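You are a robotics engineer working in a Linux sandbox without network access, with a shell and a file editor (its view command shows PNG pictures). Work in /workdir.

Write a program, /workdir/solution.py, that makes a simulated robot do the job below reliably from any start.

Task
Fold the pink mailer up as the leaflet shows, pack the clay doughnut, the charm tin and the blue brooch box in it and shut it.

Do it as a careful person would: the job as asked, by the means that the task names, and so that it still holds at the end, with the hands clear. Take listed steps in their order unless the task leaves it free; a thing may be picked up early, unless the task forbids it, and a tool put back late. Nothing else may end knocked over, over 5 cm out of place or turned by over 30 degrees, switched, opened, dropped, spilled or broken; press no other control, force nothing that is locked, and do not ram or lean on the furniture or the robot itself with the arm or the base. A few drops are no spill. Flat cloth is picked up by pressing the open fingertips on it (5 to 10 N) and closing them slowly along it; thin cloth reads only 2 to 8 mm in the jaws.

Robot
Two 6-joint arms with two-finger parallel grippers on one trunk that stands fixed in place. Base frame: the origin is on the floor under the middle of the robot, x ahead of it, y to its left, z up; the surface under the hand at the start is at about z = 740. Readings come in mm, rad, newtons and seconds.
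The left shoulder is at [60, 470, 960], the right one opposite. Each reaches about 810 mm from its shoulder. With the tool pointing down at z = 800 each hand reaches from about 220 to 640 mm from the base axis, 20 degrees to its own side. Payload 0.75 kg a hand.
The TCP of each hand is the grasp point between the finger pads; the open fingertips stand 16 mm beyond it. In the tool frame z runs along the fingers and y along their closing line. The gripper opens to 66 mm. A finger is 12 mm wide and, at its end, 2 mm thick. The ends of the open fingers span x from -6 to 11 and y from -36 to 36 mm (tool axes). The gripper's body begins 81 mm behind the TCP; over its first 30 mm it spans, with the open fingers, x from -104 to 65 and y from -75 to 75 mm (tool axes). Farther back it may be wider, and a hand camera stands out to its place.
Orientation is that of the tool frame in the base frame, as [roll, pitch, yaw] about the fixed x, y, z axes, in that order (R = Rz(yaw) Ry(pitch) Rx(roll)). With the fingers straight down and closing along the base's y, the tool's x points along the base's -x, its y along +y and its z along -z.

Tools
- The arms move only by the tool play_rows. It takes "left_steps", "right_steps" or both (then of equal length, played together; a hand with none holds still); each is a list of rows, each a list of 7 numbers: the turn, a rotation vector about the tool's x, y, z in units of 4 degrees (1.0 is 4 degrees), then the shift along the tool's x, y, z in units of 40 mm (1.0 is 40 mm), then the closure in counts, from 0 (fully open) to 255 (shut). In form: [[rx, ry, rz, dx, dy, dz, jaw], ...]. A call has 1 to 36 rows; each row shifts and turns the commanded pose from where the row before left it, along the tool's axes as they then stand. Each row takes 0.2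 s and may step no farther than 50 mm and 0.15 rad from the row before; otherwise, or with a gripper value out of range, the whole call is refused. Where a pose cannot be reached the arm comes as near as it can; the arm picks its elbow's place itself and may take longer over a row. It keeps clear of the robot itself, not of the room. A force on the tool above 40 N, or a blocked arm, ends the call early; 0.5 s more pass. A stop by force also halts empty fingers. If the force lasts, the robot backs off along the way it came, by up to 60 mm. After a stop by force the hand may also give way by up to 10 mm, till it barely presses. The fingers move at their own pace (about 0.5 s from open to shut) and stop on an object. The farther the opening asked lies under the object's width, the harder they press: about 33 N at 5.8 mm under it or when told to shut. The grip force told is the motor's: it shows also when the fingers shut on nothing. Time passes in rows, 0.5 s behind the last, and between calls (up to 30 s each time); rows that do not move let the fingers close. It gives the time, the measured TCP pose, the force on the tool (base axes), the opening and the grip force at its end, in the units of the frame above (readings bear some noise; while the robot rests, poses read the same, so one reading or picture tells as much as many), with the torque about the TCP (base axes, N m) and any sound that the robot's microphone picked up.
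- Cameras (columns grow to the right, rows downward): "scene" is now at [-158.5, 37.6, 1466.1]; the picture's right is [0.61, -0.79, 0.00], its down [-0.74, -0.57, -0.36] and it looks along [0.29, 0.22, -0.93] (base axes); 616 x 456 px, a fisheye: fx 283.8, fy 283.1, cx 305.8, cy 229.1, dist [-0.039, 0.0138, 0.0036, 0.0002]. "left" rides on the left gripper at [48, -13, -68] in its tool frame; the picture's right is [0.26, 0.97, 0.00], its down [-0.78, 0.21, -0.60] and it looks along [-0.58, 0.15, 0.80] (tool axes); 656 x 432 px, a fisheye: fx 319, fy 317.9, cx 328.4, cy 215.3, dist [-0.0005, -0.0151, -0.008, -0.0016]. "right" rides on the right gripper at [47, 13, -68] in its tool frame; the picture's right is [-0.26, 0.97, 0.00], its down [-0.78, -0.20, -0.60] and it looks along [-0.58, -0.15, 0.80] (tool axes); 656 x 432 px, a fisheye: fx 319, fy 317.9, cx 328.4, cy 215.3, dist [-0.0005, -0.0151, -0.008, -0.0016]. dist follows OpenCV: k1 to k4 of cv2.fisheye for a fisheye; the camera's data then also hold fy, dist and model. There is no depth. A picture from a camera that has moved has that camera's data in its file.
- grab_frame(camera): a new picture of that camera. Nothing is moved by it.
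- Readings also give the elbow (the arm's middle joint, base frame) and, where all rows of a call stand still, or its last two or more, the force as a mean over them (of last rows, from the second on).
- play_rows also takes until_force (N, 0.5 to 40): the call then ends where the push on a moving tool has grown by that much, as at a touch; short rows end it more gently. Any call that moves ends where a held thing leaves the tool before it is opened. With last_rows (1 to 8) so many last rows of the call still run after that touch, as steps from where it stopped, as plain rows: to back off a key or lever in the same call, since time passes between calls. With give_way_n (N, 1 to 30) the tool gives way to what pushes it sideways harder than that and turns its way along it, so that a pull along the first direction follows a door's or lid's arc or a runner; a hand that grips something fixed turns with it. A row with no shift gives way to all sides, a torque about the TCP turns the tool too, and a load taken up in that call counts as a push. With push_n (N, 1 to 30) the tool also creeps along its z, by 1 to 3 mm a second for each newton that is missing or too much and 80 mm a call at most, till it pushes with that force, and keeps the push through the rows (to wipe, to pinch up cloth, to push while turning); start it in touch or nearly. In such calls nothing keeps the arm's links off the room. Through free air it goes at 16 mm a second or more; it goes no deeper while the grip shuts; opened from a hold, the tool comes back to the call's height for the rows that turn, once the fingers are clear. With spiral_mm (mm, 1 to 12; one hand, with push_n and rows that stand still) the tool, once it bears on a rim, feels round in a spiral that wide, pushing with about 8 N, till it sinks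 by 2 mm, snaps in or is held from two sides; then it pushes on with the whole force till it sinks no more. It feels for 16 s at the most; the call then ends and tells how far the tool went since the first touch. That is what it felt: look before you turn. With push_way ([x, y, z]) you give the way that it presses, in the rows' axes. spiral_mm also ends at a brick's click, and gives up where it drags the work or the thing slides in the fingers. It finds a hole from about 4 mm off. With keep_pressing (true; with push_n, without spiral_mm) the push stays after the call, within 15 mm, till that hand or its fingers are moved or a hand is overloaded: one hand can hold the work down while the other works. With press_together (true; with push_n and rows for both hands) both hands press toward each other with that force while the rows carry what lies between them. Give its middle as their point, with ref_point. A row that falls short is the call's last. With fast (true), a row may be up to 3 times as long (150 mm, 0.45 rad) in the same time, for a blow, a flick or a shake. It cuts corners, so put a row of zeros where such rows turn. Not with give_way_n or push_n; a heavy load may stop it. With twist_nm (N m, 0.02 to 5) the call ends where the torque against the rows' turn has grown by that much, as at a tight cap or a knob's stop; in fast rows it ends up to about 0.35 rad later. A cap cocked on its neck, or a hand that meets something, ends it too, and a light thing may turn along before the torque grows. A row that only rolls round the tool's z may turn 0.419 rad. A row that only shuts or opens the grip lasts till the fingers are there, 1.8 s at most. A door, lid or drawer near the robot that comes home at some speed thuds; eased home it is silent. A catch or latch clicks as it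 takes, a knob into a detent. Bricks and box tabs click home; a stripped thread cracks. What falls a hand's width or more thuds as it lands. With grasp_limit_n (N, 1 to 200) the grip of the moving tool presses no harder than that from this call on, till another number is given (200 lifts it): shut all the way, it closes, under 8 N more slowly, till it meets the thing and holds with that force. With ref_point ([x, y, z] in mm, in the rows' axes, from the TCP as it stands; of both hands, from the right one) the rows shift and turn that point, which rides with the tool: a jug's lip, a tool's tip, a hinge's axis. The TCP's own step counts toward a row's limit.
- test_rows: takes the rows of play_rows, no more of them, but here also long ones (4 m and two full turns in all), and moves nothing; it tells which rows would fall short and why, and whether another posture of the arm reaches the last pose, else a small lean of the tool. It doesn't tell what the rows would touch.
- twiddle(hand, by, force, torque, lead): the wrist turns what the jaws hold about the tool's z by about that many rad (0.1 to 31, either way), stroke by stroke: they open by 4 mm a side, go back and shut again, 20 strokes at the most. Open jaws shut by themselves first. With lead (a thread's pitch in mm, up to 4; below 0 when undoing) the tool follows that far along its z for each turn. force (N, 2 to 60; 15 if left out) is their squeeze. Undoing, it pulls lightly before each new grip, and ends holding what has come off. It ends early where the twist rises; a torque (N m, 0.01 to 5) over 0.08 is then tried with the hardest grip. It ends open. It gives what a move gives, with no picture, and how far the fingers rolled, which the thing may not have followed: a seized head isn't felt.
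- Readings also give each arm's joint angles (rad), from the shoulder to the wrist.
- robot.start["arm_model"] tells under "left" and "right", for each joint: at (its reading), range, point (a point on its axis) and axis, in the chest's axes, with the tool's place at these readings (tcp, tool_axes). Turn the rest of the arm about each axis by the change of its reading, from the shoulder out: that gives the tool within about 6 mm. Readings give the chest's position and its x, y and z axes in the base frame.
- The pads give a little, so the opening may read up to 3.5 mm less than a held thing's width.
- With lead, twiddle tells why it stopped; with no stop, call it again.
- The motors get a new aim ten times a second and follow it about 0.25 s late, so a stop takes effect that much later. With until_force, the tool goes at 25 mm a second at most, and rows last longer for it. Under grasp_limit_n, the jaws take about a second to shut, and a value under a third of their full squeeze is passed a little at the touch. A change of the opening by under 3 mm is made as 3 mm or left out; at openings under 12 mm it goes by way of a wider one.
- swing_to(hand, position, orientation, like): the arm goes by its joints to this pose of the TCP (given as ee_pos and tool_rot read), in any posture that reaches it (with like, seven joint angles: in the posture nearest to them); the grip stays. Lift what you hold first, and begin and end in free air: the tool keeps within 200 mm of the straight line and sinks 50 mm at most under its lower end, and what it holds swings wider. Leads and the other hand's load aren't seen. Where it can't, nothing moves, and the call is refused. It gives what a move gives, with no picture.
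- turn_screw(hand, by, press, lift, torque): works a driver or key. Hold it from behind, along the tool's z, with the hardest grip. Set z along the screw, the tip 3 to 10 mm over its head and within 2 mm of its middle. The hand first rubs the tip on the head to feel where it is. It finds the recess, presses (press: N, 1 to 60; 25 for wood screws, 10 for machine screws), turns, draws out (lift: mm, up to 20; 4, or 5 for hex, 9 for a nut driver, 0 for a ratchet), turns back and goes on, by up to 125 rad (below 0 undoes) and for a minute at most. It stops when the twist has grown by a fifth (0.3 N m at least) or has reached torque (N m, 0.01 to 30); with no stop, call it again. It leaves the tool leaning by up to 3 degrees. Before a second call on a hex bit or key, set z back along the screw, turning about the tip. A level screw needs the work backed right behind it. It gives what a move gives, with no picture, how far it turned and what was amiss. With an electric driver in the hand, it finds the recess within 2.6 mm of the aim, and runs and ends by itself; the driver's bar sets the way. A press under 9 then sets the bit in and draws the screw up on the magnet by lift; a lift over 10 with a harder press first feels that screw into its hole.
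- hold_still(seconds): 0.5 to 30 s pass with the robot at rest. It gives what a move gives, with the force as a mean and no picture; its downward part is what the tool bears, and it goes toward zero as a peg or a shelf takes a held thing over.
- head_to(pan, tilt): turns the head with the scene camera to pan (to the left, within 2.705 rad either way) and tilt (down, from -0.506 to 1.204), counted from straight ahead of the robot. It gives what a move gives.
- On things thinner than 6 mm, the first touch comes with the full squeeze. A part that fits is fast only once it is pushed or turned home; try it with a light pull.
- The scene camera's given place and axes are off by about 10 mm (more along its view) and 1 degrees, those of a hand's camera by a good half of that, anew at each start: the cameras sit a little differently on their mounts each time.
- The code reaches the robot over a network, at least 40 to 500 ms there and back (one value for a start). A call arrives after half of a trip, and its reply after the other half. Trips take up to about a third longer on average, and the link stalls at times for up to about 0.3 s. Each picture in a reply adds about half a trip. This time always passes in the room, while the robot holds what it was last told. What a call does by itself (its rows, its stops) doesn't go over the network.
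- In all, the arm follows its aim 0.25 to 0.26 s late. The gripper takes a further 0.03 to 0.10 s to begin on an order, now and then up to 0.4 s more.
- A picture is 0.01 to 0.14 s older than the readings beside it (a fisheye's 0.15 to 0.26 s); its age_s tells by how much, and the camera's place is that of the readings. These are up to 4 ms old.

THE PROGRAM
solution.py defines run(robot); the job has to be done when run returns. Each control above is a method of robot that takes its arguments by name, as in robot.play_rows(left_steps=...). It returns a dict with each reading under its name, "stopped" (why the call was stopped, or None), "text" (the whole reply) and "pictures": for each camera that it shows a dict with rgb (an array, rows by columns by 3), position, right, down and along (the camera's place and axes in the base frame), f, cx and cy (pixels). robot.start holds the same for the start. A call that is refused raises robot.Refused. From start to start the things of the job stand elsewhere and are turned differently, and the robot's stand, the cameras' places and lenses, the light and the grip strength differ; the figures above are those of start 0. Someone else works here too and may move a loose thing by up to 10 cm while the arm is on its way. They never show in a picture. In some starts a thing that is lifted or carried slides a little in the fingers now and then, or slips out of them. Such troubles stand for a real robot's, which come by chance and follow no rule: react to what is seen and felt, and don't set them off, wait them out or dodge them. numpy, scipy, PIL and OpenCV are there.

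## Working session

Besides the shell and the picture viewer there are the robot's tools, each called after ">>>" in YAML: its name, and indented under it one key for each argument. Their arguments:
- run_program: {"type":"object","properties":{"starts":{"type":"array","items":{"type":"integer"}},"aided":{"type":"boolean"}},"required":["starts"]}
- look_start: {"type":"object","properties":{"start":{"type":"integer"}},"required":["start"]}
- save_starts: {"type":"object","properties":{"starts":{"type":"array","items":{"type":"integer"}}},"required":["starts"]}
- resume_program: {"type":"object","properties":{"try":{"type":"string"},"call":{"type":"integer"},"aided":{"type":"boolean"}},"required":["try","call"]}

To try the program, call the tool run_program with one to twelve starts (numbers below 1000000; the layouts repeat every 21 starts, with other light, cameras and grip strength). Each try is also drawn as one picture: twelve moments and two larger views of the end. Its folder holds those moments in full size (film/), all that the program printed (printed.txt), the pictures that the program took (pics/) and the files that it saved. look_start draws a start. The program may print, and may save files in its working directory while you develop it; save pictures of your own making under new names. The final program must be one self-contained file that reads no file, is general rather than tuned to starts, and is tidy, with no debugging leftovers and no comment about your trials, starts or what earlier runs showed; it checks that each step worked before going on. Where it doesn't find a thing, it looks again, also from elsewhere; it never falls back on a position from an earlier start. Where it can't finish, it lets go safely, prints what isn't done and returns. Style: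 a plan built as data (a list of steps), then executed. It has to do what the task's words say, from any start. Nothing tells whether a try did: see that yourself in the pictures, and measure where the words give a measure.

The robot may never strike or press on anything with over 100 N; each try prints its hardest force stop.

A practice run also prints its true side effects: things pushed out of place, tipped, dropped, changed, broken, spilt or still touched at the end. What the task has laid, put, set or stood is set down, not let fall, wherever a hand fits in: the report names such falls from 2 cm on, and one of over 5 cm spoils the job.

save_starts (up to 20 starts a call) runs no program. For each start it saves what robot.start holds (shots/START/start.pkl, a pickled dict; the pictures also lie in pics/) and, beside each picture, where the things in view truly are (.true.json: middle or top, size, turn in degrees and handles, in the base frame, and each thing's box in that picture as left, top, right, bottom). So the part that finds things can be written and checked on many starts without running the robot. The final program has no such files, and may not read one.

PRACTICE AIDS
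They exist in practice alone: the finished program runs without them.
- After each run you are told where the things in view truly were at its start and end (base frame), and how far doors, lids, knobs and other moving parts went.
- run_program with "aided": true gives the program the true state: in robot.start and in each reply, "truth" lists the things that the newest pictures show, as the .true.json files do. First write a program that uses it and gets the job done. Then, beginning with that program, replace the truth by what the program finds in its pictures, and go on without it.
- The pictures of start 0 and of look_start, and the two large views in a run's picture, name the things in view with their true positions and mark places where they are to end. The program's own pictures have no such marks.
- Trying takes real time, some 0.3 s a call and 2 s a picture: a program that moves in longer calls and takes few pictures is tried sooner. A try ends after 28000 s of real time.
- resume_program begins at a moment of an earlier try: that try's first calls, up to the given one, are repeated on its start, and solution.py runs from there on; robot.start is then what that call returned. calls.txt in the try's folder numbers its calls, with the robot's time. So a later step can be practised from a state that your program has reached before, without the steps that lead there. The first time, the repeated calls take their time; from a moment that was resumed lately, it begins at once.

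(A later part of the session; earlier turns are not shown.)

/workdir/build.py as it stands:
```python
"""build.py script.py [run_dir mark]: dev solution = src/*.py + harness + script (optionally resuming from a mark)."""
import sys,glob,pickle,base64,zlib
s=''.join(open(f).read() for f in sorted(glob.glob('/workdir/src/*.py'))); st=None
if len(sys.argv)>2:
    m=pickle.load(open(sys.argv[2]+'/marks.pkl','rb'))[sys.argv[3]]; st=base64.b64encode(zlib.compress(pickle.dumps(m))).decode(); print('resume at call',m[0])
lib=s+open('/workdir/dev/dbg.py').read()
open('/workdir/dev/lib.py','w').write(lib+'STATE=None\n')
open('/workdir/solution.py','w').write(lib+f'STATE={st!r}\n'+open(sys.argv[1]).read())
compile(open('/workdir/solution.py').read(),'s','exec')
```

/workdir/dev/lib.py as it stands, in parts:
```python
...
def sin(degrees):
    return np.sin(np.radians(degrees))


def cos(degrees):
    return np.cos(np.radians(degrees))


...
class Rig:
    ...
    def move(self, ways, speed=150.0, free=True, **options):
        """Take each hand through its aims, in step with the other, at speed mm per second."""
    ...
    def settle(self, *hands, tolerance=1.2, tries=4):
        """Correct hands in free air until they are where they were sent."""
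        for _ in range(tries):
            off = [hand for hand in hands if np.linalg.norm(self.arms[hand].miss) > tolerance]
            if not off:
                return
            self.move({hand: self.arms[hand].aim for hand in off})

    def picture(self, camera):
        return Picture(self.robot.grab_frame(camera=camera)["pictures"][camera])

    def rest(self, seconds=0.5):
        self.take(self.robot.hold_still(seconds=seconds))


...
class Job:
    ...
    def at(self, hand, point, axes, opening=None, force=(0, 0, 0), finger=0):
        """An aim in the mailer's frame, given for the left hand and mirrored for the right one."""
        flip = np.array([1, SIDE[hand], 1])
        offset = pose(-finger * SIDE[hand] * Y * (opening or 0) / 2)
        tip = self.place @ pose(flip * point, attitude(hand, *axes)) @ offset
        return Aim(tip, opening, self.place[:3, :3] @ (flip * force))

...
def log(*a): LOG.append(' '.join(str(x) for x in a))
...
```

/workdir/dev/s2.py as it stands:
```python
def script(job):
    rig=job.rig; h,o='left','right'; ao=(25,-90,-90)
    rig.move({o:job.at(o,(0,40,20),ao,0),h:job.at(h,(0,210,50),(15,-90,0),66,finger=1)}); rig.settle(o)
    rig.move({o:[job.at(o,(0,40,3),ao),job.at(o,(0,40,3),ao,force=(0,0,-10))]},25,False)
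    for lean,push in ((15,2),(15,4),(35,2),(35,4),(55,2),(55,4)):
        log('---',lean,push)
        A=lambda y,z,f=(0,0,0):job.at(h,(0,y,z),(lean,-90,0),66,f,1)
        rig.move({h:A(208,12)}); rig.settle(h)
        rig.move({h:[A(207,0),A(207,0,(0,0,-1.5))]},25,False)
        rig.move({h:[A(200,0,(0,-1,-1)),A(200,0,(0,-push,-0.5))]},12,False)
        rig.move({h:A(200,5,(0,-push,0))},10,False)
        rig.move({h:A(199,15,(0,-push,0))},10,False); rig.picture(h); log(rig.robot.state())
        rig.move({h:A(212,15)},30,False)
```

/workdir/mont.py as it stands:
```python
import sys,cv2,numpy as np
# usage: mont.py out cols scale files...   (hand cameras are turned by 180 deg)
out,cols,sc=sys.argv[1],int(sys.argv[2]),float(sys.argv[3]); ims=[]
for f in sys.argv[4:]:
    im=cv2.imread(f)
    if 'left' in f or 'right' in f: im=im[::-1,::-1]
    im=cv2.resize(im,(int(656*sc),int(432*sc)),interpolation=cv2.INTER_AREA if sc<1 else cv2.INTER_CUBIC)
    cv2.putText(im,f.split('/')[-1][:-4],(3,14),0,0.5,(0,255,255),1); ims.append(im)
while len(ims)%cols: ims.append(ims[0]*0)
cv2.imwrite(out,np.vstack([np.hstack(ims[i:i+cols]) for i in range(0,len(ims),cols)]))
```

>>> resume_program:
  try: "runs/007_start13"
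  call: 59
  aided: true

```text
start 13: the program ran to its end; ended at 161 s after 56 calls; force stops 0; side effects: mailer is still touched; picture: runs/008_start13/film.png
truly, at the start (base frame, mm): pink mailer middle [334.0, 77.0, 741.0], turned -100.0 degrees; clay doughnut middle [431.0, -231.0, 749.0], turned 68.0 degrees; pink mailer inside top [338.0, 76.0, 743.0], turned -100.0 degrees; charm tin middle [610.0, -134.0, 750.0], turned -156.0 degrees; blue brooch box middle [458.0, 366.0, 750.0], turned 113.0 degrees; pink mailer left outer wall middle [354.0, 190.0, 741.0], turned to -0.0 degrees (shut 90.0, open 0.0); pink mailer left front ear middle [272.0, 198.0, 741.0], turned to -0.0 degrees (shut 90.0, open 0.0); pink mailer right inner wall middle [305.0, -95.0, 741.0], turned to 0.0 degrees (shut 90.0, open 0.0); pink mailer right wall top middle [310.0, -66.0, 741.0], turned to 0.0 degrees (shut 90.0, open 0.0); pink mailer left wall top middle [359.0, 219.0, 741.0], turned to 0.0 degrees (shut 90.0, open 0.0); pink mailer right outer wall middle [315.0, -37.0, 741.0], turned to -0.0 degrees (shut 90.0, open 0.0); pink mailer right back ear middle [396.0, -45.0, 741.0], turned to 0.0 degrees (shut 90.0, open 0.0); pink mailer front wall middle [253.0, 91.0, 741.0], turned to 0.0 degrees (shut 90.0, open 0.0); pink mailer left inner wall middle [364.0, 248.0, 741.0], turned to 0.0 degrees (shut 90.0, open 0.0); pink mailer left back ear middle [433.0, 171.0, 741.0], turned to 0.0 degrees (shut 90.0, open 0.0); pink mailer back wall middle [416.0, 63.0, 741.0], turned to -0.0 degrees (shut 90.0, open 0.0)
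truly, at the end (base frame, mm): pink mailer middle [341.0, 18.0, 741.0], turned -96.0 degrees; clay doughnut middle [431.0, -231.0, 749.0], turned 68.0 degrees; pink mailer inside top [345.0, 18.0, 743.0], turned -96.0 degrees; charm tin middle [610.0, -134.0, 750.0], turned -156.0 degrees; pink mailer left inner wall middle [359.0, 192.0, 742.0], turned to 0.9 degrees (shut 90.0, open 0.0); pink mailer right outer wall middle [330.0, -96.0, 742.0], turned to 0.0 degrees (shut 90.0, open 0.0); pink mailer left wall top middle [356.0, 162.0, 742.0], turned to 0.7 degrees (shut 90.0, open 0.0); pink mailer front wall middle [259.0, 27.0, 742.0], turned to 0.0 degrees (shut 90.0, open 0.0); pink mailer back wall middle [424.0, 10.0, 742.0], turned to 0.0 degrees (shut 90.0, open 0.0); pink mailer left outer wall middle [353.0, 133.0, 741.0], turned to -0.0 degrees (shut 90.0, open 0.0); pink mailer right wall top middle [327.0, -126.0, 742.0], turned to -0.0 degrees (shut 90.0, open 0.0); pink mailer right front ear middle [249.0, -82.0, 742.0], turned to 0.0 degrees (shut 90.0, open 0.0); pink mailer right back ear middle [412.0, -99.0, 742.0], turned to 0.0 degrees (shut 90.0, open 0.0); pink mailer right inner wall middle [324.0, -155.0, 742.0], turned to -0.0 degrees (shut 90.0, open 0.0); pink mailer left back ear middle [434.0, 119.0, 742.0], turned to 0.0 degrees (shut 90.0, open 0.0); pink mailer left front ear middle [271.0, 136.0, 742.0], turned to 0.0 degrees (shut 90.0, open 0.0)
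truly, parts that move: pink mailer left outer wall turns from 90 (shut) to 0 (open) degrees: -0 at the start, -0 to 9 on the way, -0 at the end; pink mailer left front ear turns from 90 (shut) to 0 (open) degrees: -0 at the start, -0 to -0 on the way, 0 at the end; pink mailer right inner wall turns from 90 (shut) to 0 (open) degrees: 0 at the start, 0 to 0 on the way, -0 at the end; pink mailer right wall top turns from 90 (shut) to 0 (open) degrees: 0 at the start, 0 to 0 on the way, -0 at the end; pink mailer left wall top turns from 90 (shut) to 0 (open) degrees: 0 at the start, 0 to 5.1 on the way, 0.7 at the end; pink mailer right outer wall turns from 90 (shut) to 0 (open) degrees: -0 at the start, -0 to -0 on the way, 0 at the end; pink mailer right back ear turns from 90 (shut) to 0 (open) degrees: 0 at the start, 0 to 0 on the way, 0 at the end; pink mailer front wall turns from 90 (shut) to 0 (open) degrees: 0 at the start, 0 to 0 on the way, 0 at the end
```

```bash
cd /workdir; cat $(ls -d runs/* | tail -1)/log.txt
```

```text
60 t95 L[  0.6 152.9  61.8] miss[ 0.2 -1.2  2.6] F[ 1  0 -3] w66.0 R[  0.5 -86.1  39.1] miss[ 0.2 -1.3 -0.8] F[-2 -3  3] w0.0 M[340, 17, 742]a-6  
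61 t100 L[  0.1 176.9  60.1] miss[-0.  -1.3  1.5] F[-1  1 -4] w66.0 R[ -0.4 -42.7  19.1] miss[-0.6 -2.6 -0.9] F[-4 -6  2] w0.0 M[340, 17, 742]a-6  
62 t100 R[ -0.2 -40.5  19.7] miss[-0.3 -0.5 -0.3] F[-2 -4  2] w0.0 M[340, 17, 742]a-6  
63 t102 R[  0.6 -39.2   5.7] miss[0.7 0.8 2.7] F[-3 -6 19] w0.0 M[341, 18, 741]a-6  
--- 15 2
64 t103 L[ -1.1 175.5  18.1] miss[-1.2 -0.5 -2.4] F[1 1 2] w66.0 M[341, 18, 741]a-6  
65 t104 L[  0.2 176.1  21.4] miss[ 0.2 -0.1  0.9] F[ 4 -3 -6] w66.0 M[341, 18, 741]a-6  
66 t106 L[ -2.  174.3   9.7] miss[-2.  -0.6  1.2] F[-5  4 13] w66.0 M[341, 18, 741]a-6  
67 t107 L[ -0.5 172.9   9.6] miss[-0.   4.8  1.1] F[-7 11 14] w66.0 M[341, 18, 741]a-6  
68 t108 L[ -0.7 167.7  13. ] miss[-0.7 -0.4 -0.6] F[ 1  2 -5] w66.0 M[341, 18, 741]a-6 Lo=1 
69 t110 L[  0.7 167.   23.4] miss[ 0.7 -0.2 -0.1] F[ 1  2 -5] w66.0 M[341, 18, 741]a-6 Lo=4 Lt=3 Li=3 
M[341, 18, 741]a-6 Lo=4 Lt=3 Li=3
71 t112 L[ -1.5 180.7  22.4] miss[-1.4  0.7 -1.1] F[ 6 -5 -3] w66.0 M[341, 18, 741]a-6 Lt=1 Li=1 
--- 15 4
72 t112 L[ -1.7 177.1  18.1] miss[-1.6  1.2 -2.5] F[-3  4  3] w66.0 M[341, 18, 741]a-6 Lt=1 Li=1 
73 t113 L[  0.2 175.7  21.5] miss[ 0.1 -0.4  1. ] F[ 0  0 -5] w66.0 M[341, 18, 741]a-6 Lt=1 Li=1 
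74 t115 L[ -0.4 174.1   9.5] miss[-0.5 -1.   1. ] F[-6  5  9] w66.0 M[341, 18, 741]a-6 Lt=1 Li=1 
75 t116 L[ -0.6 167.6   9.4] miss[-0.6 -0.5  0.9] F[-2  8  6] w66.0 M[341, 18, 741]a-6 Lt=1 Li=1 
76 t117 L[ -0.8 167.3  12.7] miss[-0.9 -0.8 -0.8] F[ 0  7 -5] w66.0 M[341, 18, 741]a-6 Lo=2 Lt=1 Li=1 
77 t119 L[  0.8 165.8  25.1] miss[ 0.6 -1.4  1.6] F[ 1  5 -4] w66.0 M[341, 18, 741]a-6 Lo=4 Lt=5 Li=4 
M[341, 18, 741]a-6 Lo=4 Lt=5 Li=5
79 t121 L[  0.4 178.5  24.7] miss[ 0.2 -1.6  1.2] F[ 5 -3 -4] w66.0 M[341, 18, 741]a-6 Lt=1 Li=1 
--- 35 2
80 t122 L[ -1.3 181.5  30.4] miss[-1.2  0.6 -0.6] F[1 0 3] w66.0 M[341, 18, 741]a-6 Lt=1 Li=1 
81 t123 L[ -3.  180.2  30.6] miss[-3.1 -0.4 -0.3] F[-3  0  1] w66.0 M[341, 18, 741]a-6 Lt=1 Li=1 
82 t124 L[  0.6 180.   30.8] miss[ 0.5 -1.  -0.2] F[-4  1  3] w66.0 M[341, 18, 741]a-6 Lt=1 Li=1 
83 t125 L[  2.4 180.2  20.5] miss[2.4 0.  1.6] F[-3  4  8] w66.0 M[341, 18, 741]a-6 Lt=1 Li=1 
84 t126 L[  3.6 177.4  20.3] miss[4.  4.  1.4] F[-4 12 12] w66.0 M[341, 18, 741]a-6 Lt=1 Li=1 
85 t128 L[ -0.1 170.9  27.1] miss[-0.3 -2.1  3.1] F[ 4  0 -5] w66.0 M[341, 18, 741]a-6 Lo=4 Lt=2 Li=1 
86 t129 L[ -0.6 169.6  35.4] miss[-0.9 -2.3  1.5] F[ 4  0 -6] w66.0 M[341, 18, 741]a-6 Lo=7 Lt=3 Li=3 
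M[341, 18, 741]a-6 Lo=7 Lt=4 Li=3
88 t131 L[ -0.8 185.6  35.5] miss[-0.8  0.7  1.6] F[ 5 -2 -5] w66.0 M[341, 18, 741]a-6 Lt=1 Li=1 
--- 35 4
89 t132 L[  2.6 182.3  30.9] miss[ 2.7  1.  -0.1] F[-4  2  2] w66.0 M[341, 18, 741]a-6 Lt=1 Li=1 
90 t133 L[  1.8 181.7  30.5] miss[ 1.9  0.6 -0.5] F[ 2  0 -2] w66.0 M[341, 18, 741]a-6 Lt=1 Li=1 
91 t134 L[  0.7 180.9  33. ] miss[ 0.7 -0.2  2.1] F[ 3 -2 -5] w66.0 M[341, 18, 741]a-6 Lt=1 Li=1 
92 t134 L[ -1.6 182.1  30.3] miss[-1.5  1.3 -0.6] F[0 0 2] w66.0 M[341, 18, 741]a-6 Lt=1 Li=1 
93 t135 L[  1.5 181.5  30.8] miss[ 1.6  0.4 -0.2] F[-4  2  3] w66.0 M[341, 18, 741]a-6 Lt=1 Li=1 
94 t137 L[  0.9 180.4  20.3] miss[0.9 0.3 1.3] F[-5  6 12] w66.0 M[341, 18, 741]a-6 Lt=1 Li=1 
95 t138 L[  2.3 177.   20.6] miss[2.7 3.8 1.7] F[-4 10 12] w66.0 M[341, 18, 741]a-6 Lt=1 Li=1 
96 t139 L[ -5.5 164.3  26.6] miss[-6.4 -8.1  2.7] F[ 4 -1 -5] w66.0 M[341, 18, 741]a-6 Lo=6 Lt=3 Li=2 
97 t141 L[ -6.7 163.1  35.9] miss[-7.5 -8.2  1.9] F[ 4 -2 -5] w66.0 M[341, 18, 741]a-6 Lo=9 Lt=5 Li=4 
M[341, 18, 741]a-6 Lo=9 Lt=5 Li=4
99 t143 L[ -2.  183.7  34.8] miss[-2.2 -1.   0.9] F[ 5 -3 -5] w66.0 M[341, 18, 741]a-6 Lt=1 Li=1 
--- 55 2
100 t144 L[ -1.9 190.   36.4] miss[-1.7  1.1 -2.6] F[ 2 -1  2] w66.0 M[341, 18, 741]a-6 Lt=1 Li=1 
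101 t145 L[ -0.5 188.4  39. ] miss[-0.5 -0.6 -0. ] F[-1  0 -4] w66.0 M[341, 18, 741]a-6 Lt=1 Li=1 
102 t146 L[  1.5 188.6  28.6] miss[1.5 0.4 1.5] F[-7  4 10] w65.3 M[341, 18, 741]a-6 Lt=1 Li=1 
103 t148 L[  4.8 184.3  28.7] miss[5.1 2.8 1.6] F[-4 10 11] w65.6 M[341, 18, 741]a-6 Lt=1 Li=1 
104 t149 L[  1.9 180.8  33.4] miss[ 1.9 -0.5  1.4] F[ 5  0 -5] w66.0 M[341, 18, 741]a-6 Lo=1 Li=1 
105 t151 L[ -2.9 174.9  43.3] miss[-3.4 -4.8  1.3] F[ 4 -1 -4] w66.0 M[341, 18, 741]a-6 Li=1 
M[341, 18, 741]a-6 Li=1
107 t152 L[ -0.7 191.   44. ] miss[-0.9 -2.   2. ] F[ 4 -2 -5] w66.0 M[341, 18, 741]a-6 Li=1 
--- 55 4
108 t153 L[  0.8 187.9  38.9] miss[ 0.7 -1.3 -0.2] F[-3  1  3] w66.0 M[341, 18, 741]a-6 Li=1 
109 t154 L[ -0.9 188.9  38.7] miss[-0.9 -0.1 -0.3] F[ 1  0 -6] w66.0 M[341, 18, 741]a-6 Li=1 
110 t155 L[  2.5 188.5  28.3] miss[2.6 0.2 1.3] F[-6  3 10] w64.9 M[341, 18, 741]a-6 Li=1 
111 t157 L[ -1.9 175.6  29.1] miss[-2.4 -5.3  2. ] F[-2  2  4] w66.0 M[341, 18, 741]a-6 Lo=2 Lt=1 Li=1 
112 t158 L[ -5.1 172.9  35.3] miss[-5.9 -7.6  3.2] F[ 4 -1 -6] w66.0 M[341, 18, 741]a-6 Lo=5 Lt=2 Li=2 
113 t160 L[ -6.1 170.3  45.3] miss[-7.1 -9.1  3.2] F[ 4  0 -6] w66.0 M[341, 18, 741]a-6 Lo=9 Lt=4 Li=4 
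M[341, 18, 741]a-6 Lo=9 Lt=4 Li=4
115 t161 L[ -1.  191.4  43.8] miss[-1.2 -1.6  1.8] F[ 4 -2 -6] w66.0 M[341, 18, 741]a-6 Lt=1 Li=1 
== end (call 115)
real 82 cpu 1
```

```bash
cd /workdir
cat > dev/s3.py <<'E'
def script(job):
    rig=job.rig; h,o='left','right'; ao=(35,-90,-90)
    rig.move({o:job.at(o,(0,20,20),ao,0),h:job.at(h,(-78,146,50),(35,-90,0),66,finger=1)}); rig.settle(o)
    rig.move({o:[job.at(o,(0,20,6),ao),job.at(o,(0,20,6),ao,force=(0,0,-10))]},25,False)
    def under(A,e):
        rig.move({h:A(e+8,12)}); rig.settle(h,tolerance=2)
        rig.move({h:[A(e+6,1),A(e+6,1,(0,0,-1))]},25,False)
        rig.move({h:[A(e,1,(0,-1,-1)),A(e,1,(0,-4,-0.5)),A(e,5,(0,-4,0)),A(e-7,12)]},12,False)
    A=lambda y,z,f=(0,0,0):job.at(h,(-78,y,z),(35,-90,0),66,f,1)
    under(A,137.7); rig.picture(h)
    P=lambda a,r=44:A(85+r*cos(a)+1.5*sin(a),1.5+r*sin(a))
    last=15
    for a,hold in ((30,0),(60,0),(90,0),(90,10),(120,0),(145,0)):
        log('--- ear',a,hold)
        rig.move({h:[P(t) for t in np.arange(last,a+1,5)]},60,False)
        if hold: rig.rest(hold)
        rig.move({h:[P(t) for t in np.arange(a,14,-5)]},100,False); rig.rest(1); rig.rest(10)
    rig.picture(h); rig.rest(30)
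    rig.move({h:A(160,40)})
    A=lambda y,z,f=(0,0,0):job.at(h,(0,y,z),(35,-90,0),66,f,1)
    rig.move({h:A(208,40)}); under(A,200)
    P=lambda a,r=98:A(88+r*cos(a),1.5+r*sin(a))
    for a in (15,30,45,60,75,90,100): rig.move({h:P(a,100-a/6)},60,False)
    rig.picture(h); rig.picture(o)
    for a in (90,75,60,45,30,15): rig.move({h:P(a,100-a/6)},60,False)
    rig.rest(10); rig.picture(h); rig.picture('scene')
E
python3 build.py dev/s3.py runs/007_start13 flat
```

```text
resume at call 59
```

>>> resume_program:
  try: "runs/007_start13"
  call: 59
  aided: true

```text
start 13: the program ran to its end; ended at 303 s after 59 calls; force stops 0; side effects: mailer is still touched; picture: runs/009_start13/film.png
truly, at the start (base frame, mm): pink mailer middle [334.0, 77.0, 741.0], turned -100.0 degrees; clay doughnut middle [431.0, -231.0, 749.0], turned 68.0 degrees; pink mailer inside top [338.0, 76.0, 743.0], turned -100.0 degrees; charm tin middle [610.0, -134.0, 750.0], turned -156.0 degrees; blue brooch box middle [458.0, 366.0, 750.0], turned 113.0 degrees; pink mailer left outer wall middle [354.0, 190.0, 741.0], turned to -0.0 degrees (shut 90.0, open 0.0); pink mailer left front ear middle [272.0, 198.0, 741.0], turned to -0.0 degrees (shut 90.0, open 0.0); pink mailer right inner wall middle [305.0, -95.0, 741.0], turned to 0.0 degrees (shut 90.0, open 0.0); pink mailer right wall top middle [310.0, -66.0, 741.0], turned to 0.0 degrees (shut 90.0, open 0.0); pink mailer left wall top middle [359.0, 219.0, 741.0], turned to 0.0 degrees (shut 90.0, open 0.0); pink mailer right outer wall middle [315.0, -37.0, 741.0], turned to -0.0 degrees (shut 90.0, open 0.0); pink mailer right back ear middle [396.0, -45.0, 741.0], turned to 0.0 degrees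 (shut 90.0, open 0.0); pink mailer front wall middle [253.0, 91.0, 741.0], turned to 0.0 degrees (shut 90.0, open 0.0); pink mailer left inner wall middle [364.0, 248.0, 741.0], turned to 0.0 degrees (shut 90.0, open 0.0); pink mailer left back ear middle [433.0, 171.0, 741.0], turned to 0.0 degrees (shut 90.0, open 0.0); pink mailer back wall middle [416.0, 63.0, 741.0], turned to -0.0 degrees (shut 90.0, open 0.0)
truly, at the end (base frame, mm): pink mailer middle [341.0, 19.0, 741.0], turned -95.0 degrees; clay doughnut middle [431.0, -231.0, 749.0], turned 68.0 degrees; pink mailer inside top [345.0, 19.0, 743.0], turned -95.0 degrees; charm tin middle [610.0, -134.0, 750.0], turned -156.0 degrees; blue brooch box middle [458.0, 366.0, 750.0], turned 113.0 degrees; pink mailer left inner wall middle [357.0, 192.0, 743.0], turned to 0.1 degrees (shut 90.0, open 0.0); pink mailer left wall top middle [355.0, 163.0, 742.0], turned to 0.3 degrees (shut 90.0, open 0.0); pink mailer left outer wall middle [352.0, 133.0, 742.0], turned to 0.6 degrees (shut 90.0, open 0.0); pink mailer front wall middle [259.0, 27.0, 742.0], turned to 0.0 degrees (shut 90.0, open 0.0); pink mailer back wall middle [424.0, 11.0, 742.0], turned to 0.0 degrees (shut 90.0, open 0.0); pink mailer right outer wall middle [331.0, -96.0, 742.0], turned to 0.0 degrees (shut 90.0, open 0.0); pink mailer left back ear middle [433.0, 121.0, 742.0], turned to 0.0 degrees (shut 90.0, open 0.0); pink mailer left front ear middle [270.0, 136.0, 742.0], turned to 1.1 degrees (shut 90.0, open 0.0); pink mailer right front ear middle [250.0, -83.0, 742.0], turned to 0.0 degrees (shut 90.0, open 0.0); pink mailer right back ear middle [413.0, -98.0, 742.0], turned to 0.0 degrees (shut 90.0, open 0.0); pink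 mailer right wall top middle [328.0, -125.0, 742.0], turned to -0.0 degrees (shut 90.0, open 0.0)
truly, parts that move: pink mailer left outer wall turns from 90 (shut) to 0 (open) degrees: -0 at the start, -0 to 0.6 on the way, 0.6 at the end; pink mailer left front ear turns from 90 (shut) to 0 (open) degrees: -0 at the start, -0 to 1.2 on the way, 1.1 at the end; pink mailer right inner wall turns from 90 (shut) to 0 (open) degrees: 0 at the start, 0 to 0 on the way, -0 at the end; pink mailer right wall top turns from 90 (shut) to 0 (open) degrees: 0 at the start, 0 to 0 on the way, -0 at the end; pink mailer left wall top turns from 90 (shut) to 0 (open) degrees: 0 at the start, 0 to 0.3 on the way, 0.3 at the end; pink mailer right outer wall turns from 90 (shut) to 0 (open) degrees: -0 at the start, -0 to -0 on the way, 0 at the end; pink mailer right back ear turns from 90 (shut) to 0 (open) degrees: 0 at the start, 0 to 0 on the way, 0 at the end; pink mailer front wall turns from 90 (shut) to 0 (open) degrees: 0 at the start, 0 to 0 on the way, 0 at the end
```

```bash
cd /workdir; R=$(ls -d runs/* | tail -1); tail -n +8 $R/log.txt | sed 's/ L\[[^]]*\]//; s/w66.0//'; python3 mont.py pics/a.png 3 0.8 $(ls $R/pics/*.png | tail -6)
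```

```text
67 t108 miss[ 1.  -1.6  2.2] F[ 0  0 -4]  M[341, 18, 741]a-5 Lfe=1 
--- ear 30 0
69 t110 miss[ 1.5 -2.6  1.9] F[ 0 -1 -4]  M[341, 18, 741]a-5 Lfe=1 
70 t111 miss[-0.8  0.7 -2. ] F[-1  1  3]  M[341, 18, 741]a-5 Lfe=1 
71 t113 M[341, 18, 741]a-5 Lfe=1 
72 t123 M[341, 18, 741]a-5 Lfe=1 
--- ear 60 0
73 t126 miss[ 1.9 -1.3  1.2] F[ 0  1 -3]  M[341, 18, 741]a-5 Lfe=1 
74 t129 miss[-1.   0.  -0.8] F[1 0 3]  M[341, 18, 741]a-5 Lfe=1 
75 t130 M[341, 18, 741]a-5 Lfe=1 
76 t141 M[341, 18, 741]a-5 Lfe=1 
--- ear 90 0
77 t145 miss[0.4 0.2 0.3] F[-2  4  3]  M[341, 18, 741]a-5 Lfe=1 
78 t149 miss[ 0.  -0.1 -0.4] F[ 0 -1  2]  M[341, 18, 741]a-5 Lfe=1 
79 t150 M[341, 18, 741]a-5 Lfe=1 
80 t161 M[341, 18, 741]a-5 Lfe=1 
--- ear 90 10
81 t165 miss[ 0.1 -1.6  0.4] F[-2  4  2]  M[341, 18, 741]a-5 Lfe=1 
82 t175 M[341, 19, 741]a-5 Lfe=1 
83 t179 miss[-0.1 -1.  -2. ] F[1 0 2]  M[341, 19, 741]a-5 Lfe=1 
84 t181 M[341, 19, 741]a-5 Lfe=1 
85 t192 M[341, 19, 741]a-5 Lfe=1 
--- ear 120 0
86 t196 miss[-1.1 -1.3 -1.6] F[-2  4  2]  M[341, 19, 741]a-5 Lfe=1 
87 t202 miss[-0.5  1.3 -0.9] F[1 0 1]  M[341, 19, 741]a-5 Lfe=1 
88 t203 M[341, 19, 741]a-5 Lfe=1 
89 t214 M[341, 19, 741]a-5 Lfe=1 
--- ear 145 0
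90 t220 miss[ 0.5  0.6 -1.9] F[-2  3  3]  M[341, 19, 741]a-5 Lfe=1 
91 t226 miss[-1.   0.1 -0.2] F[ 0 -1  2]  M[341, 19, 741]a-5 Lfe=1 
92 t228 M[341, 19, 741]a-5 Lfe=1 
93 t238 M[341, 19, 741]a-5 Lfe=1 
95 t269 M[341, 19, 741]a-5 Lfe=1 
96 t270 miss[ 1.1 -1.5  1.9] F[ 4 -4 -4]  M[341, 19, 741]a-5 Lfe=1 
97 t272 miss[-1.4  0.9 -0.8] F[-5  2  1]  M[341, 19, 741]a-5 Lfe=1 
98 t272 miss[0.7 0.1 1.4] F[-4  3  2]  M[341, 19, 741]a-5 Lfe=1 
99 t274 miss[ 0.8 -0.3  0.4] F[-7  6 13] w65.6 M[341, 19, 741]a-5 Lfe=1 
100 t277 miss[-0.2 -3.7 -0.1] F[ 0  0 -4]  M[341, 19, 741]a-5 Lfe=1 
101 t278 miss[ 0.4 -0.7  1. ] F[-1  0 -4]  M[341, 19, 741]a-5 Lfe=1 
102 t279 miss[ 0.7 -0.   0.7] F[-1  0 -4]  M[341, 19, 741]a-5 Lfe=1 
103 t280 miss[ 1.7 -0.7  0.5] F[ 0  0 -5]  M[341, 19, 741]a-5 Lfe=1 
104 t281 miss[ 0.8 -1.  -0.2] F[-1 -1 -4]  M[341, 19, 741]a-5 Lfe=1 
105 t283 miss[ 1.4 -0.5 -1.7] F[-2  2  2]  M[341, 19, 741]a-5 Lfe=1 
106 t284 miss[-0.4 -0.5 -3.3] F[-4  4  1]  M[341, 19, 741]a-5 Lfe=1 
107 t285 miss[-0.7 -0.1 -3.4] F[-4  5  2]  M[341, 19, 741]a-5 Lfe=1 
110 t286 miss[-1.1 -0.9 -1.9] F[ 4 -5 -2]  M[341, 19, 741]a-5 Lfe=1 
111 t287 miss[ 0.3 -0.6 -1.2] F[ 5 -5 -4]  M[341, 19, 741]a-5 Lfe=1 
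112 t288 miss[-0.7 -1.4  0.8] F[ 5 -4 -3]  M[341, 19, 741]a-5 Lfe=1 
113 t289 miss[-0.1 -0.4 -1.1] F[0 0 3]  M[341, 19, 741]a-5 Lfe=1 
114 t290 miss[-1.5 -0.3 -2.8] F[ 1 -1  3]  M[341, 19, 741]a-5 Lfe=1 
115 t292 miss[-1.6  0.3 -2.2] F[2 0 2]  M[341, 19, 741]a-5 Lfe=1 
116 t302 M[341, 19, 741]a-5 Lfe=1 
== end (call 118)
real 220 cpu 1
```

View /workdir/pics/a.png

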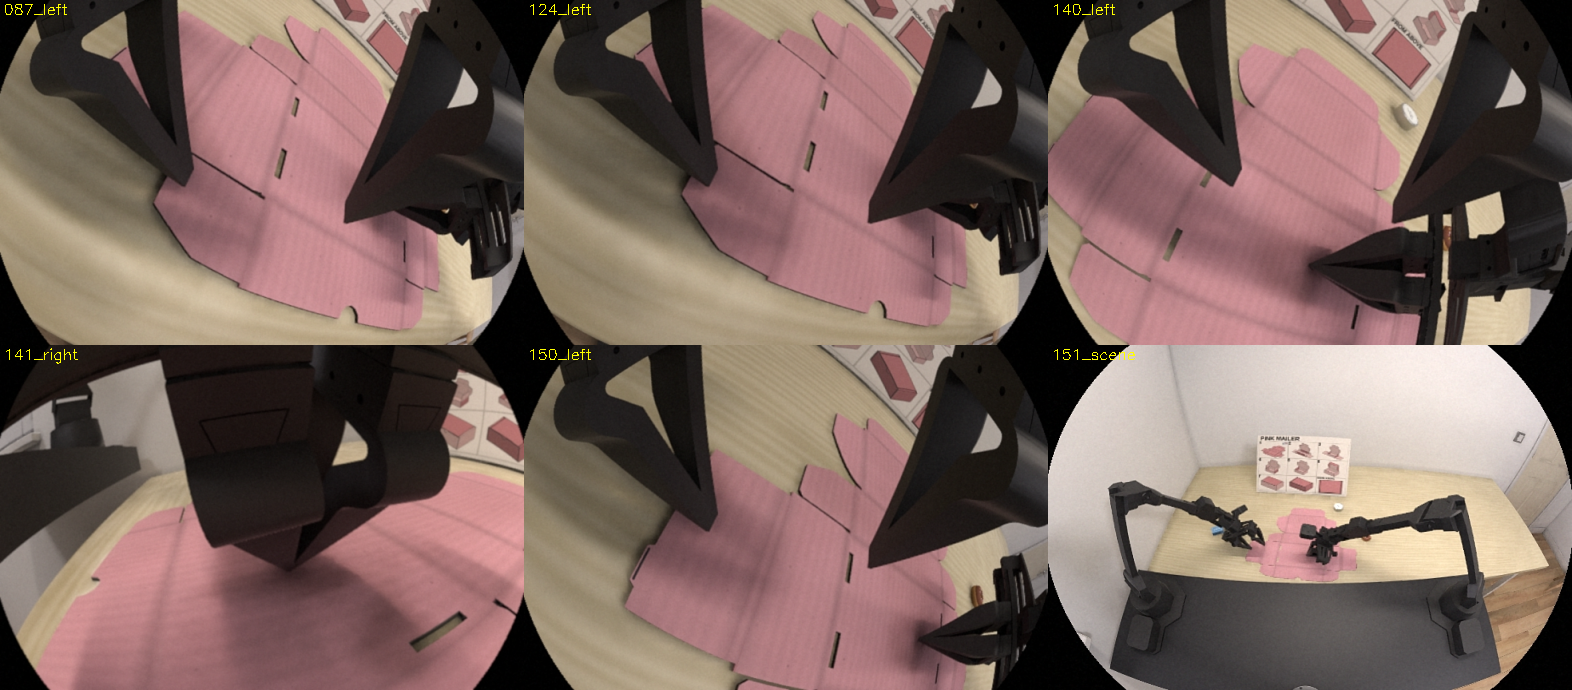

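```bash
cd /workdir; ls; ls dev src runs
```

```text
build.py
dev
mont.py
pics
runs
shots
solution.py
src
start0
tl.py
dev:
an1.py
an10.py
an11.py
an2.py
an3.py
an4.py
an5.py
an6.py
an7.py
an8.py
an9.py
avg.png
base0.py
cal.pkl
cal2.pkl
cam.py
cams.pkl
dbg.py
e1.py
e2.py
e3.py
e4.py
kin0.py
kin1.py
lib.py
lib0.py
plot.py
s1.py
s2.py
s3.py

runs:
003_start2
004_start13
005_start13
006_start11
006_start12
006_start13
007_start13
008_start13
009_start13

src:
a_geom.py
b_model.py
c_vision.py
d_rig.py
e_job.py
```

```bash
cd /workdir; cat src/a_geom.py src/b_model.py
```

```text
import cv2
import numpy as np
from scipy import ndimage
from scipy.optimize import least_squares
from scipy.spatial.transform import Rotation

# ---------------------------------------------------------------- geometry
# Lengths are in mm. A pose is a 4x4 matrix.

TABLE = 740.0
X, Y, Z = np.eye(3)


class Trouble(Exception):
    """A step did not have the effect that it should have."""


def unit(v):
    v = np.asarray(v, float)
    return v / (np.linalg.norm(v, axis=-1, keepdims=True) + 1e-12)


def sin(degrees):
    return np.sin(np.radians(degrees))


def cos(degrees):
    return np.cos(np.radians(degrees))


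def turn(vector):
    return cv2.Rodrigues(np.asarray(vector, float))[0]


def turn_of(matrix):
    return Rotation.from_matrix(matrix[:3, :3]).as_rotvec()


def pose(place=(0, 0, 0), axes=np.eye(3)):
    result = np.eye(4)
    result[:3, :3], result[:3, 3] = axes, place
    return result


def inverse(frame):
    return pose(-frame[:3, 3] @ frame[:3, :3], frame[:3, :3].T)


def carry(frame, points):
    return np.asarray(points, float) @ frame[:3, :3].T + frame[:3, 3]


def nudge(six):
    """A small pose change from three mm and three mrad."""
    return pose(six[:3], turn(six[3:] / 1000))


def nudge_of(frame):
    return np.r_[frame[:3, 3], 1000 * turn_of(frame)]


def on_table(x, y, degrees):
    return pose((x, y, TABLE), turn(Z * np.radians(degrees)))


def heading(frame):
    return np.degrees(np.arctan2(frame[1, 0], frame[0, 0]))


# ---------------------------------------------------------------- arm kinematics

SIDE = {"left": 1, "right": -1}
OTHER = {"left": "right", "right": "left"}
ELBOW = np.array([59.55, 0, 300.0])
FOREARM, HAND = 300.0, 199.8
TIP = np.array([2.8, 0, 15.4])
OPEN = 66.0


def shoulder(hand):
    return np.array([60, 470 * SIDE[hand], 960.0])


def chain(hand, q):
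    """The pose of the TCP, and a point on and the direction of each joint's axis."""
    frames = [np.eye(3)]
    for axis, angle in zip((Z, Y, Y, Z, Y, Z), q):
        frames.append(frames[-1] @ turn(axis * angle))
    root = shoulder(hand)
    elbow = root + frames[2] @ ELBOW
    wrist = elbow + frames[3][:, 2] * FOREARM
    axes = np.array([f @ a for f, a in zip(frames, (Z, Y, Y, Z, Y, Z))])
    return pose(wrist + frames[6][:, 2] * HAND, frames[6]), np.array([root, root, elbow] + [wrist] * 3), axes


def forward(hand, q):
    return chain(hand, q)[0]


def joints(hand, tcp):
    wrist = carry(tcp, -HAND * Z) - shoulder(hand)
    upper, bend = np.linalg.norm(ELBOW), np.arctan2(ELBOW[0], ELBOW[2])
    span = min(np.linalg.norm(wrist), upper + FOREARM - 1)
    waist = np.arctan2(wrist[1], wrist[0])
    lift = np.arccos((upper ** 2 + span ** 2 - FOREARM ** 2) / (2 * upper * span))
    lean = np.arctan2(np.hypot(*wrist[:2]), wrist[2]) - lift - bend
    elbow = np.arccos((span ** 2 - upper ** 2 - FOREARM ** 2) / (2 * upper * FOREARM)) + bend
    w = (turn(Z * waist) @ turn(Y * (lean + elbow))).T @ tcp[:3, :3]
    return np.array([waist, lean, elbow, np.arctan2(w[1, 2], w[0, 2]),
                     np.arccos(np.clip(w[2, 2], -1, 1)), np.arctan2(w[2, 1], -w[2, 0])])


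# ---------------------------------------------------------------- the mailer's die-cut
# Mailer frame: origin under the middle of the floor, x toward the lid, y to the left.

CARD = 3.0
FRONT, SIDEWALL, HEIGHT, LID, TUCK = 56.5, 88.3, 53.0, 109.7, 219.1
EAR_CREASE, WING_CREASE = 85.0, 77.0


def mirrored(half):
    return half + [(x, -y) for x, y in reversed(half)]


def die_cut():
    """Each panel's parent, a point on and the axis of its crease, and its flat outline."""
    panels = {
        "floor": (None, None, None, mirrored([(-FRONT, SIDEWALL), (FRONT, SIDEWALL)])),
        "front": ("floor", (-FRONT, 0), Y,
                  mirrored([(-99.5, 5), (-109.5, 12.2), (-109.5, EAR_CREASE), (-FRONT, EAR_CREASE)])),
        "back": ("floor", (FRONT, 0), -Y, mirrored([(FRONT, EAR_CREASE), (LID, EAR_CREASE)])),
        "lid": ("back", (LID, 0), -Y, mirrored([(LID, WING_CREASE), (TUCK, WING_CREASE)])),
        "tuck": ("lid", (TUCK, 0), -Y,
                 mirrored([(TUCK, 72.7), (247, 72.5), (254.2, 70.2), (260.1, 65.6), (264, 60), (266.6, 52.9)])),
    }
    ear = [(60.5, EAR_CREASE), (60.5, 134), (64, 137.7), (92.2, 137.7), (106.2, 112.2), (107.8, EAR_CREASE)]
    wing = [(113, WING_CREASE), (114.9, 87.3), (123.2, 98.3), (137.6, 109.7), (159.3, 121.2), (198.1, 121.1),
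            (213.4, WING_CREASE)]
    for hand, s in SIDE.items():
        for name, parent, crease, outline in (
                ("front ear", "front", EAR_CREASE, [(-x, y) for x, y in reversed(ear)]),
                ("back ear", "back", EAR_CREASE, ear),
                ("wing", "lid", WING_CREASE, wing),
                ("outer", "floor", SIDEWALL, [(-58, SIDEWALL), (-58, 141.2), (58, 141.2), (58, SIDEWALL)]),
                ("top", hand + " outer", 141.2, [(-54.5, 141.2), (-54, 148.2), (54, 148.2), (54.5, 141.2)]),
                ("inner", hand + " top", 148.2, [(-54, 148.2), (-51, 199.9), (51, 199.9), (54, 148.2)])):
            panels[hand + " " + name] = (parent, (0, s * crease), s * X, [(x, s * y) for x, y in outline][::s])
    return {name: (*rest, np.array(outline, float)) for name, (*rest, outline) in panels.items()}


PANELS = die_cut()
CREASES = [name for name in PANELS if name != "floor"]


def panel_frames(folds):
    """What carries each panel from the flat blank to its place, for crease angles in degrees."""
    frames = {"floor": np.eye(4)}
    for name in CREASES:
        parent, point, axis, _ = PANELS[name]
        pivot, axes = np.array([*point, CARD / 2]), turn(axis * np.radians(folds.get(name, 0.0)))
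        frames[name] = frames[parent] @ pose(pivot - axes @ pivot, axes)
    return frames


def within(outline, points):
    a, b = outline, np.roll(outline, -1, 0)
    x, y = points[..., 0, None], points[..., 1, None]
    crossing = a[:, 0] + (y - a[:, 1]) * (b[:, 0] - a[:, 0]) / (b[:, 1] - a[:, 1] + 1e-9)
    return (((a[:, 1] > y) != (b[:, 1] > y)) & (x < crossing)).sum(-1) % 2 == 1


def rim_points(name, spacing=2.5):
    """Points along a panel's outline, their outward normals, and whether the card is cut there."""
    outline = PANELS[name][3]
    points, normals = [], []
    for a, b in zip(outline, np.roll(outline, -1, 0)):
        along = unit(b - a)
        for t in np.arange(3, np.linalg.norm(b - a) - 2.9, spacing):
            points.append(a + t * along)
            normals.append((-along[1], along[0]))
    points, normals = np.array(points), np.array(normals)
    cut = ~np.any([within(other[3], points + normals) for other in PANELS.values()], axis=0)
    keep = ~((np.abs(points[:, 1]) > 199) & (np.abs(np.abs(points[:, 0]) - 30) < 13))
    flat = np.zeros((keep.sum(), 1))
    return np.hstack([points[keep], flat + CARD]), np.hstack([normals[keep], flat]), cut[keep]


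RIMS = {name: rim_points(name) for name in PANELS}


def blank_rim():
    """The points of the flat blank's outline that have bare table beside them."""
    points, normals, _ = (np.concatenate(part) for part in zip(*RIMS.values()))
    free = ~np.any([within(panel[3], (points + 7 * normals)[:, :2]) for panel in PANELS.values()], axis=0)
    free &= (points[:, 0] > -90) | (np.abs(points[:, 1]) > 14)
    return points[free], normals[free]
```

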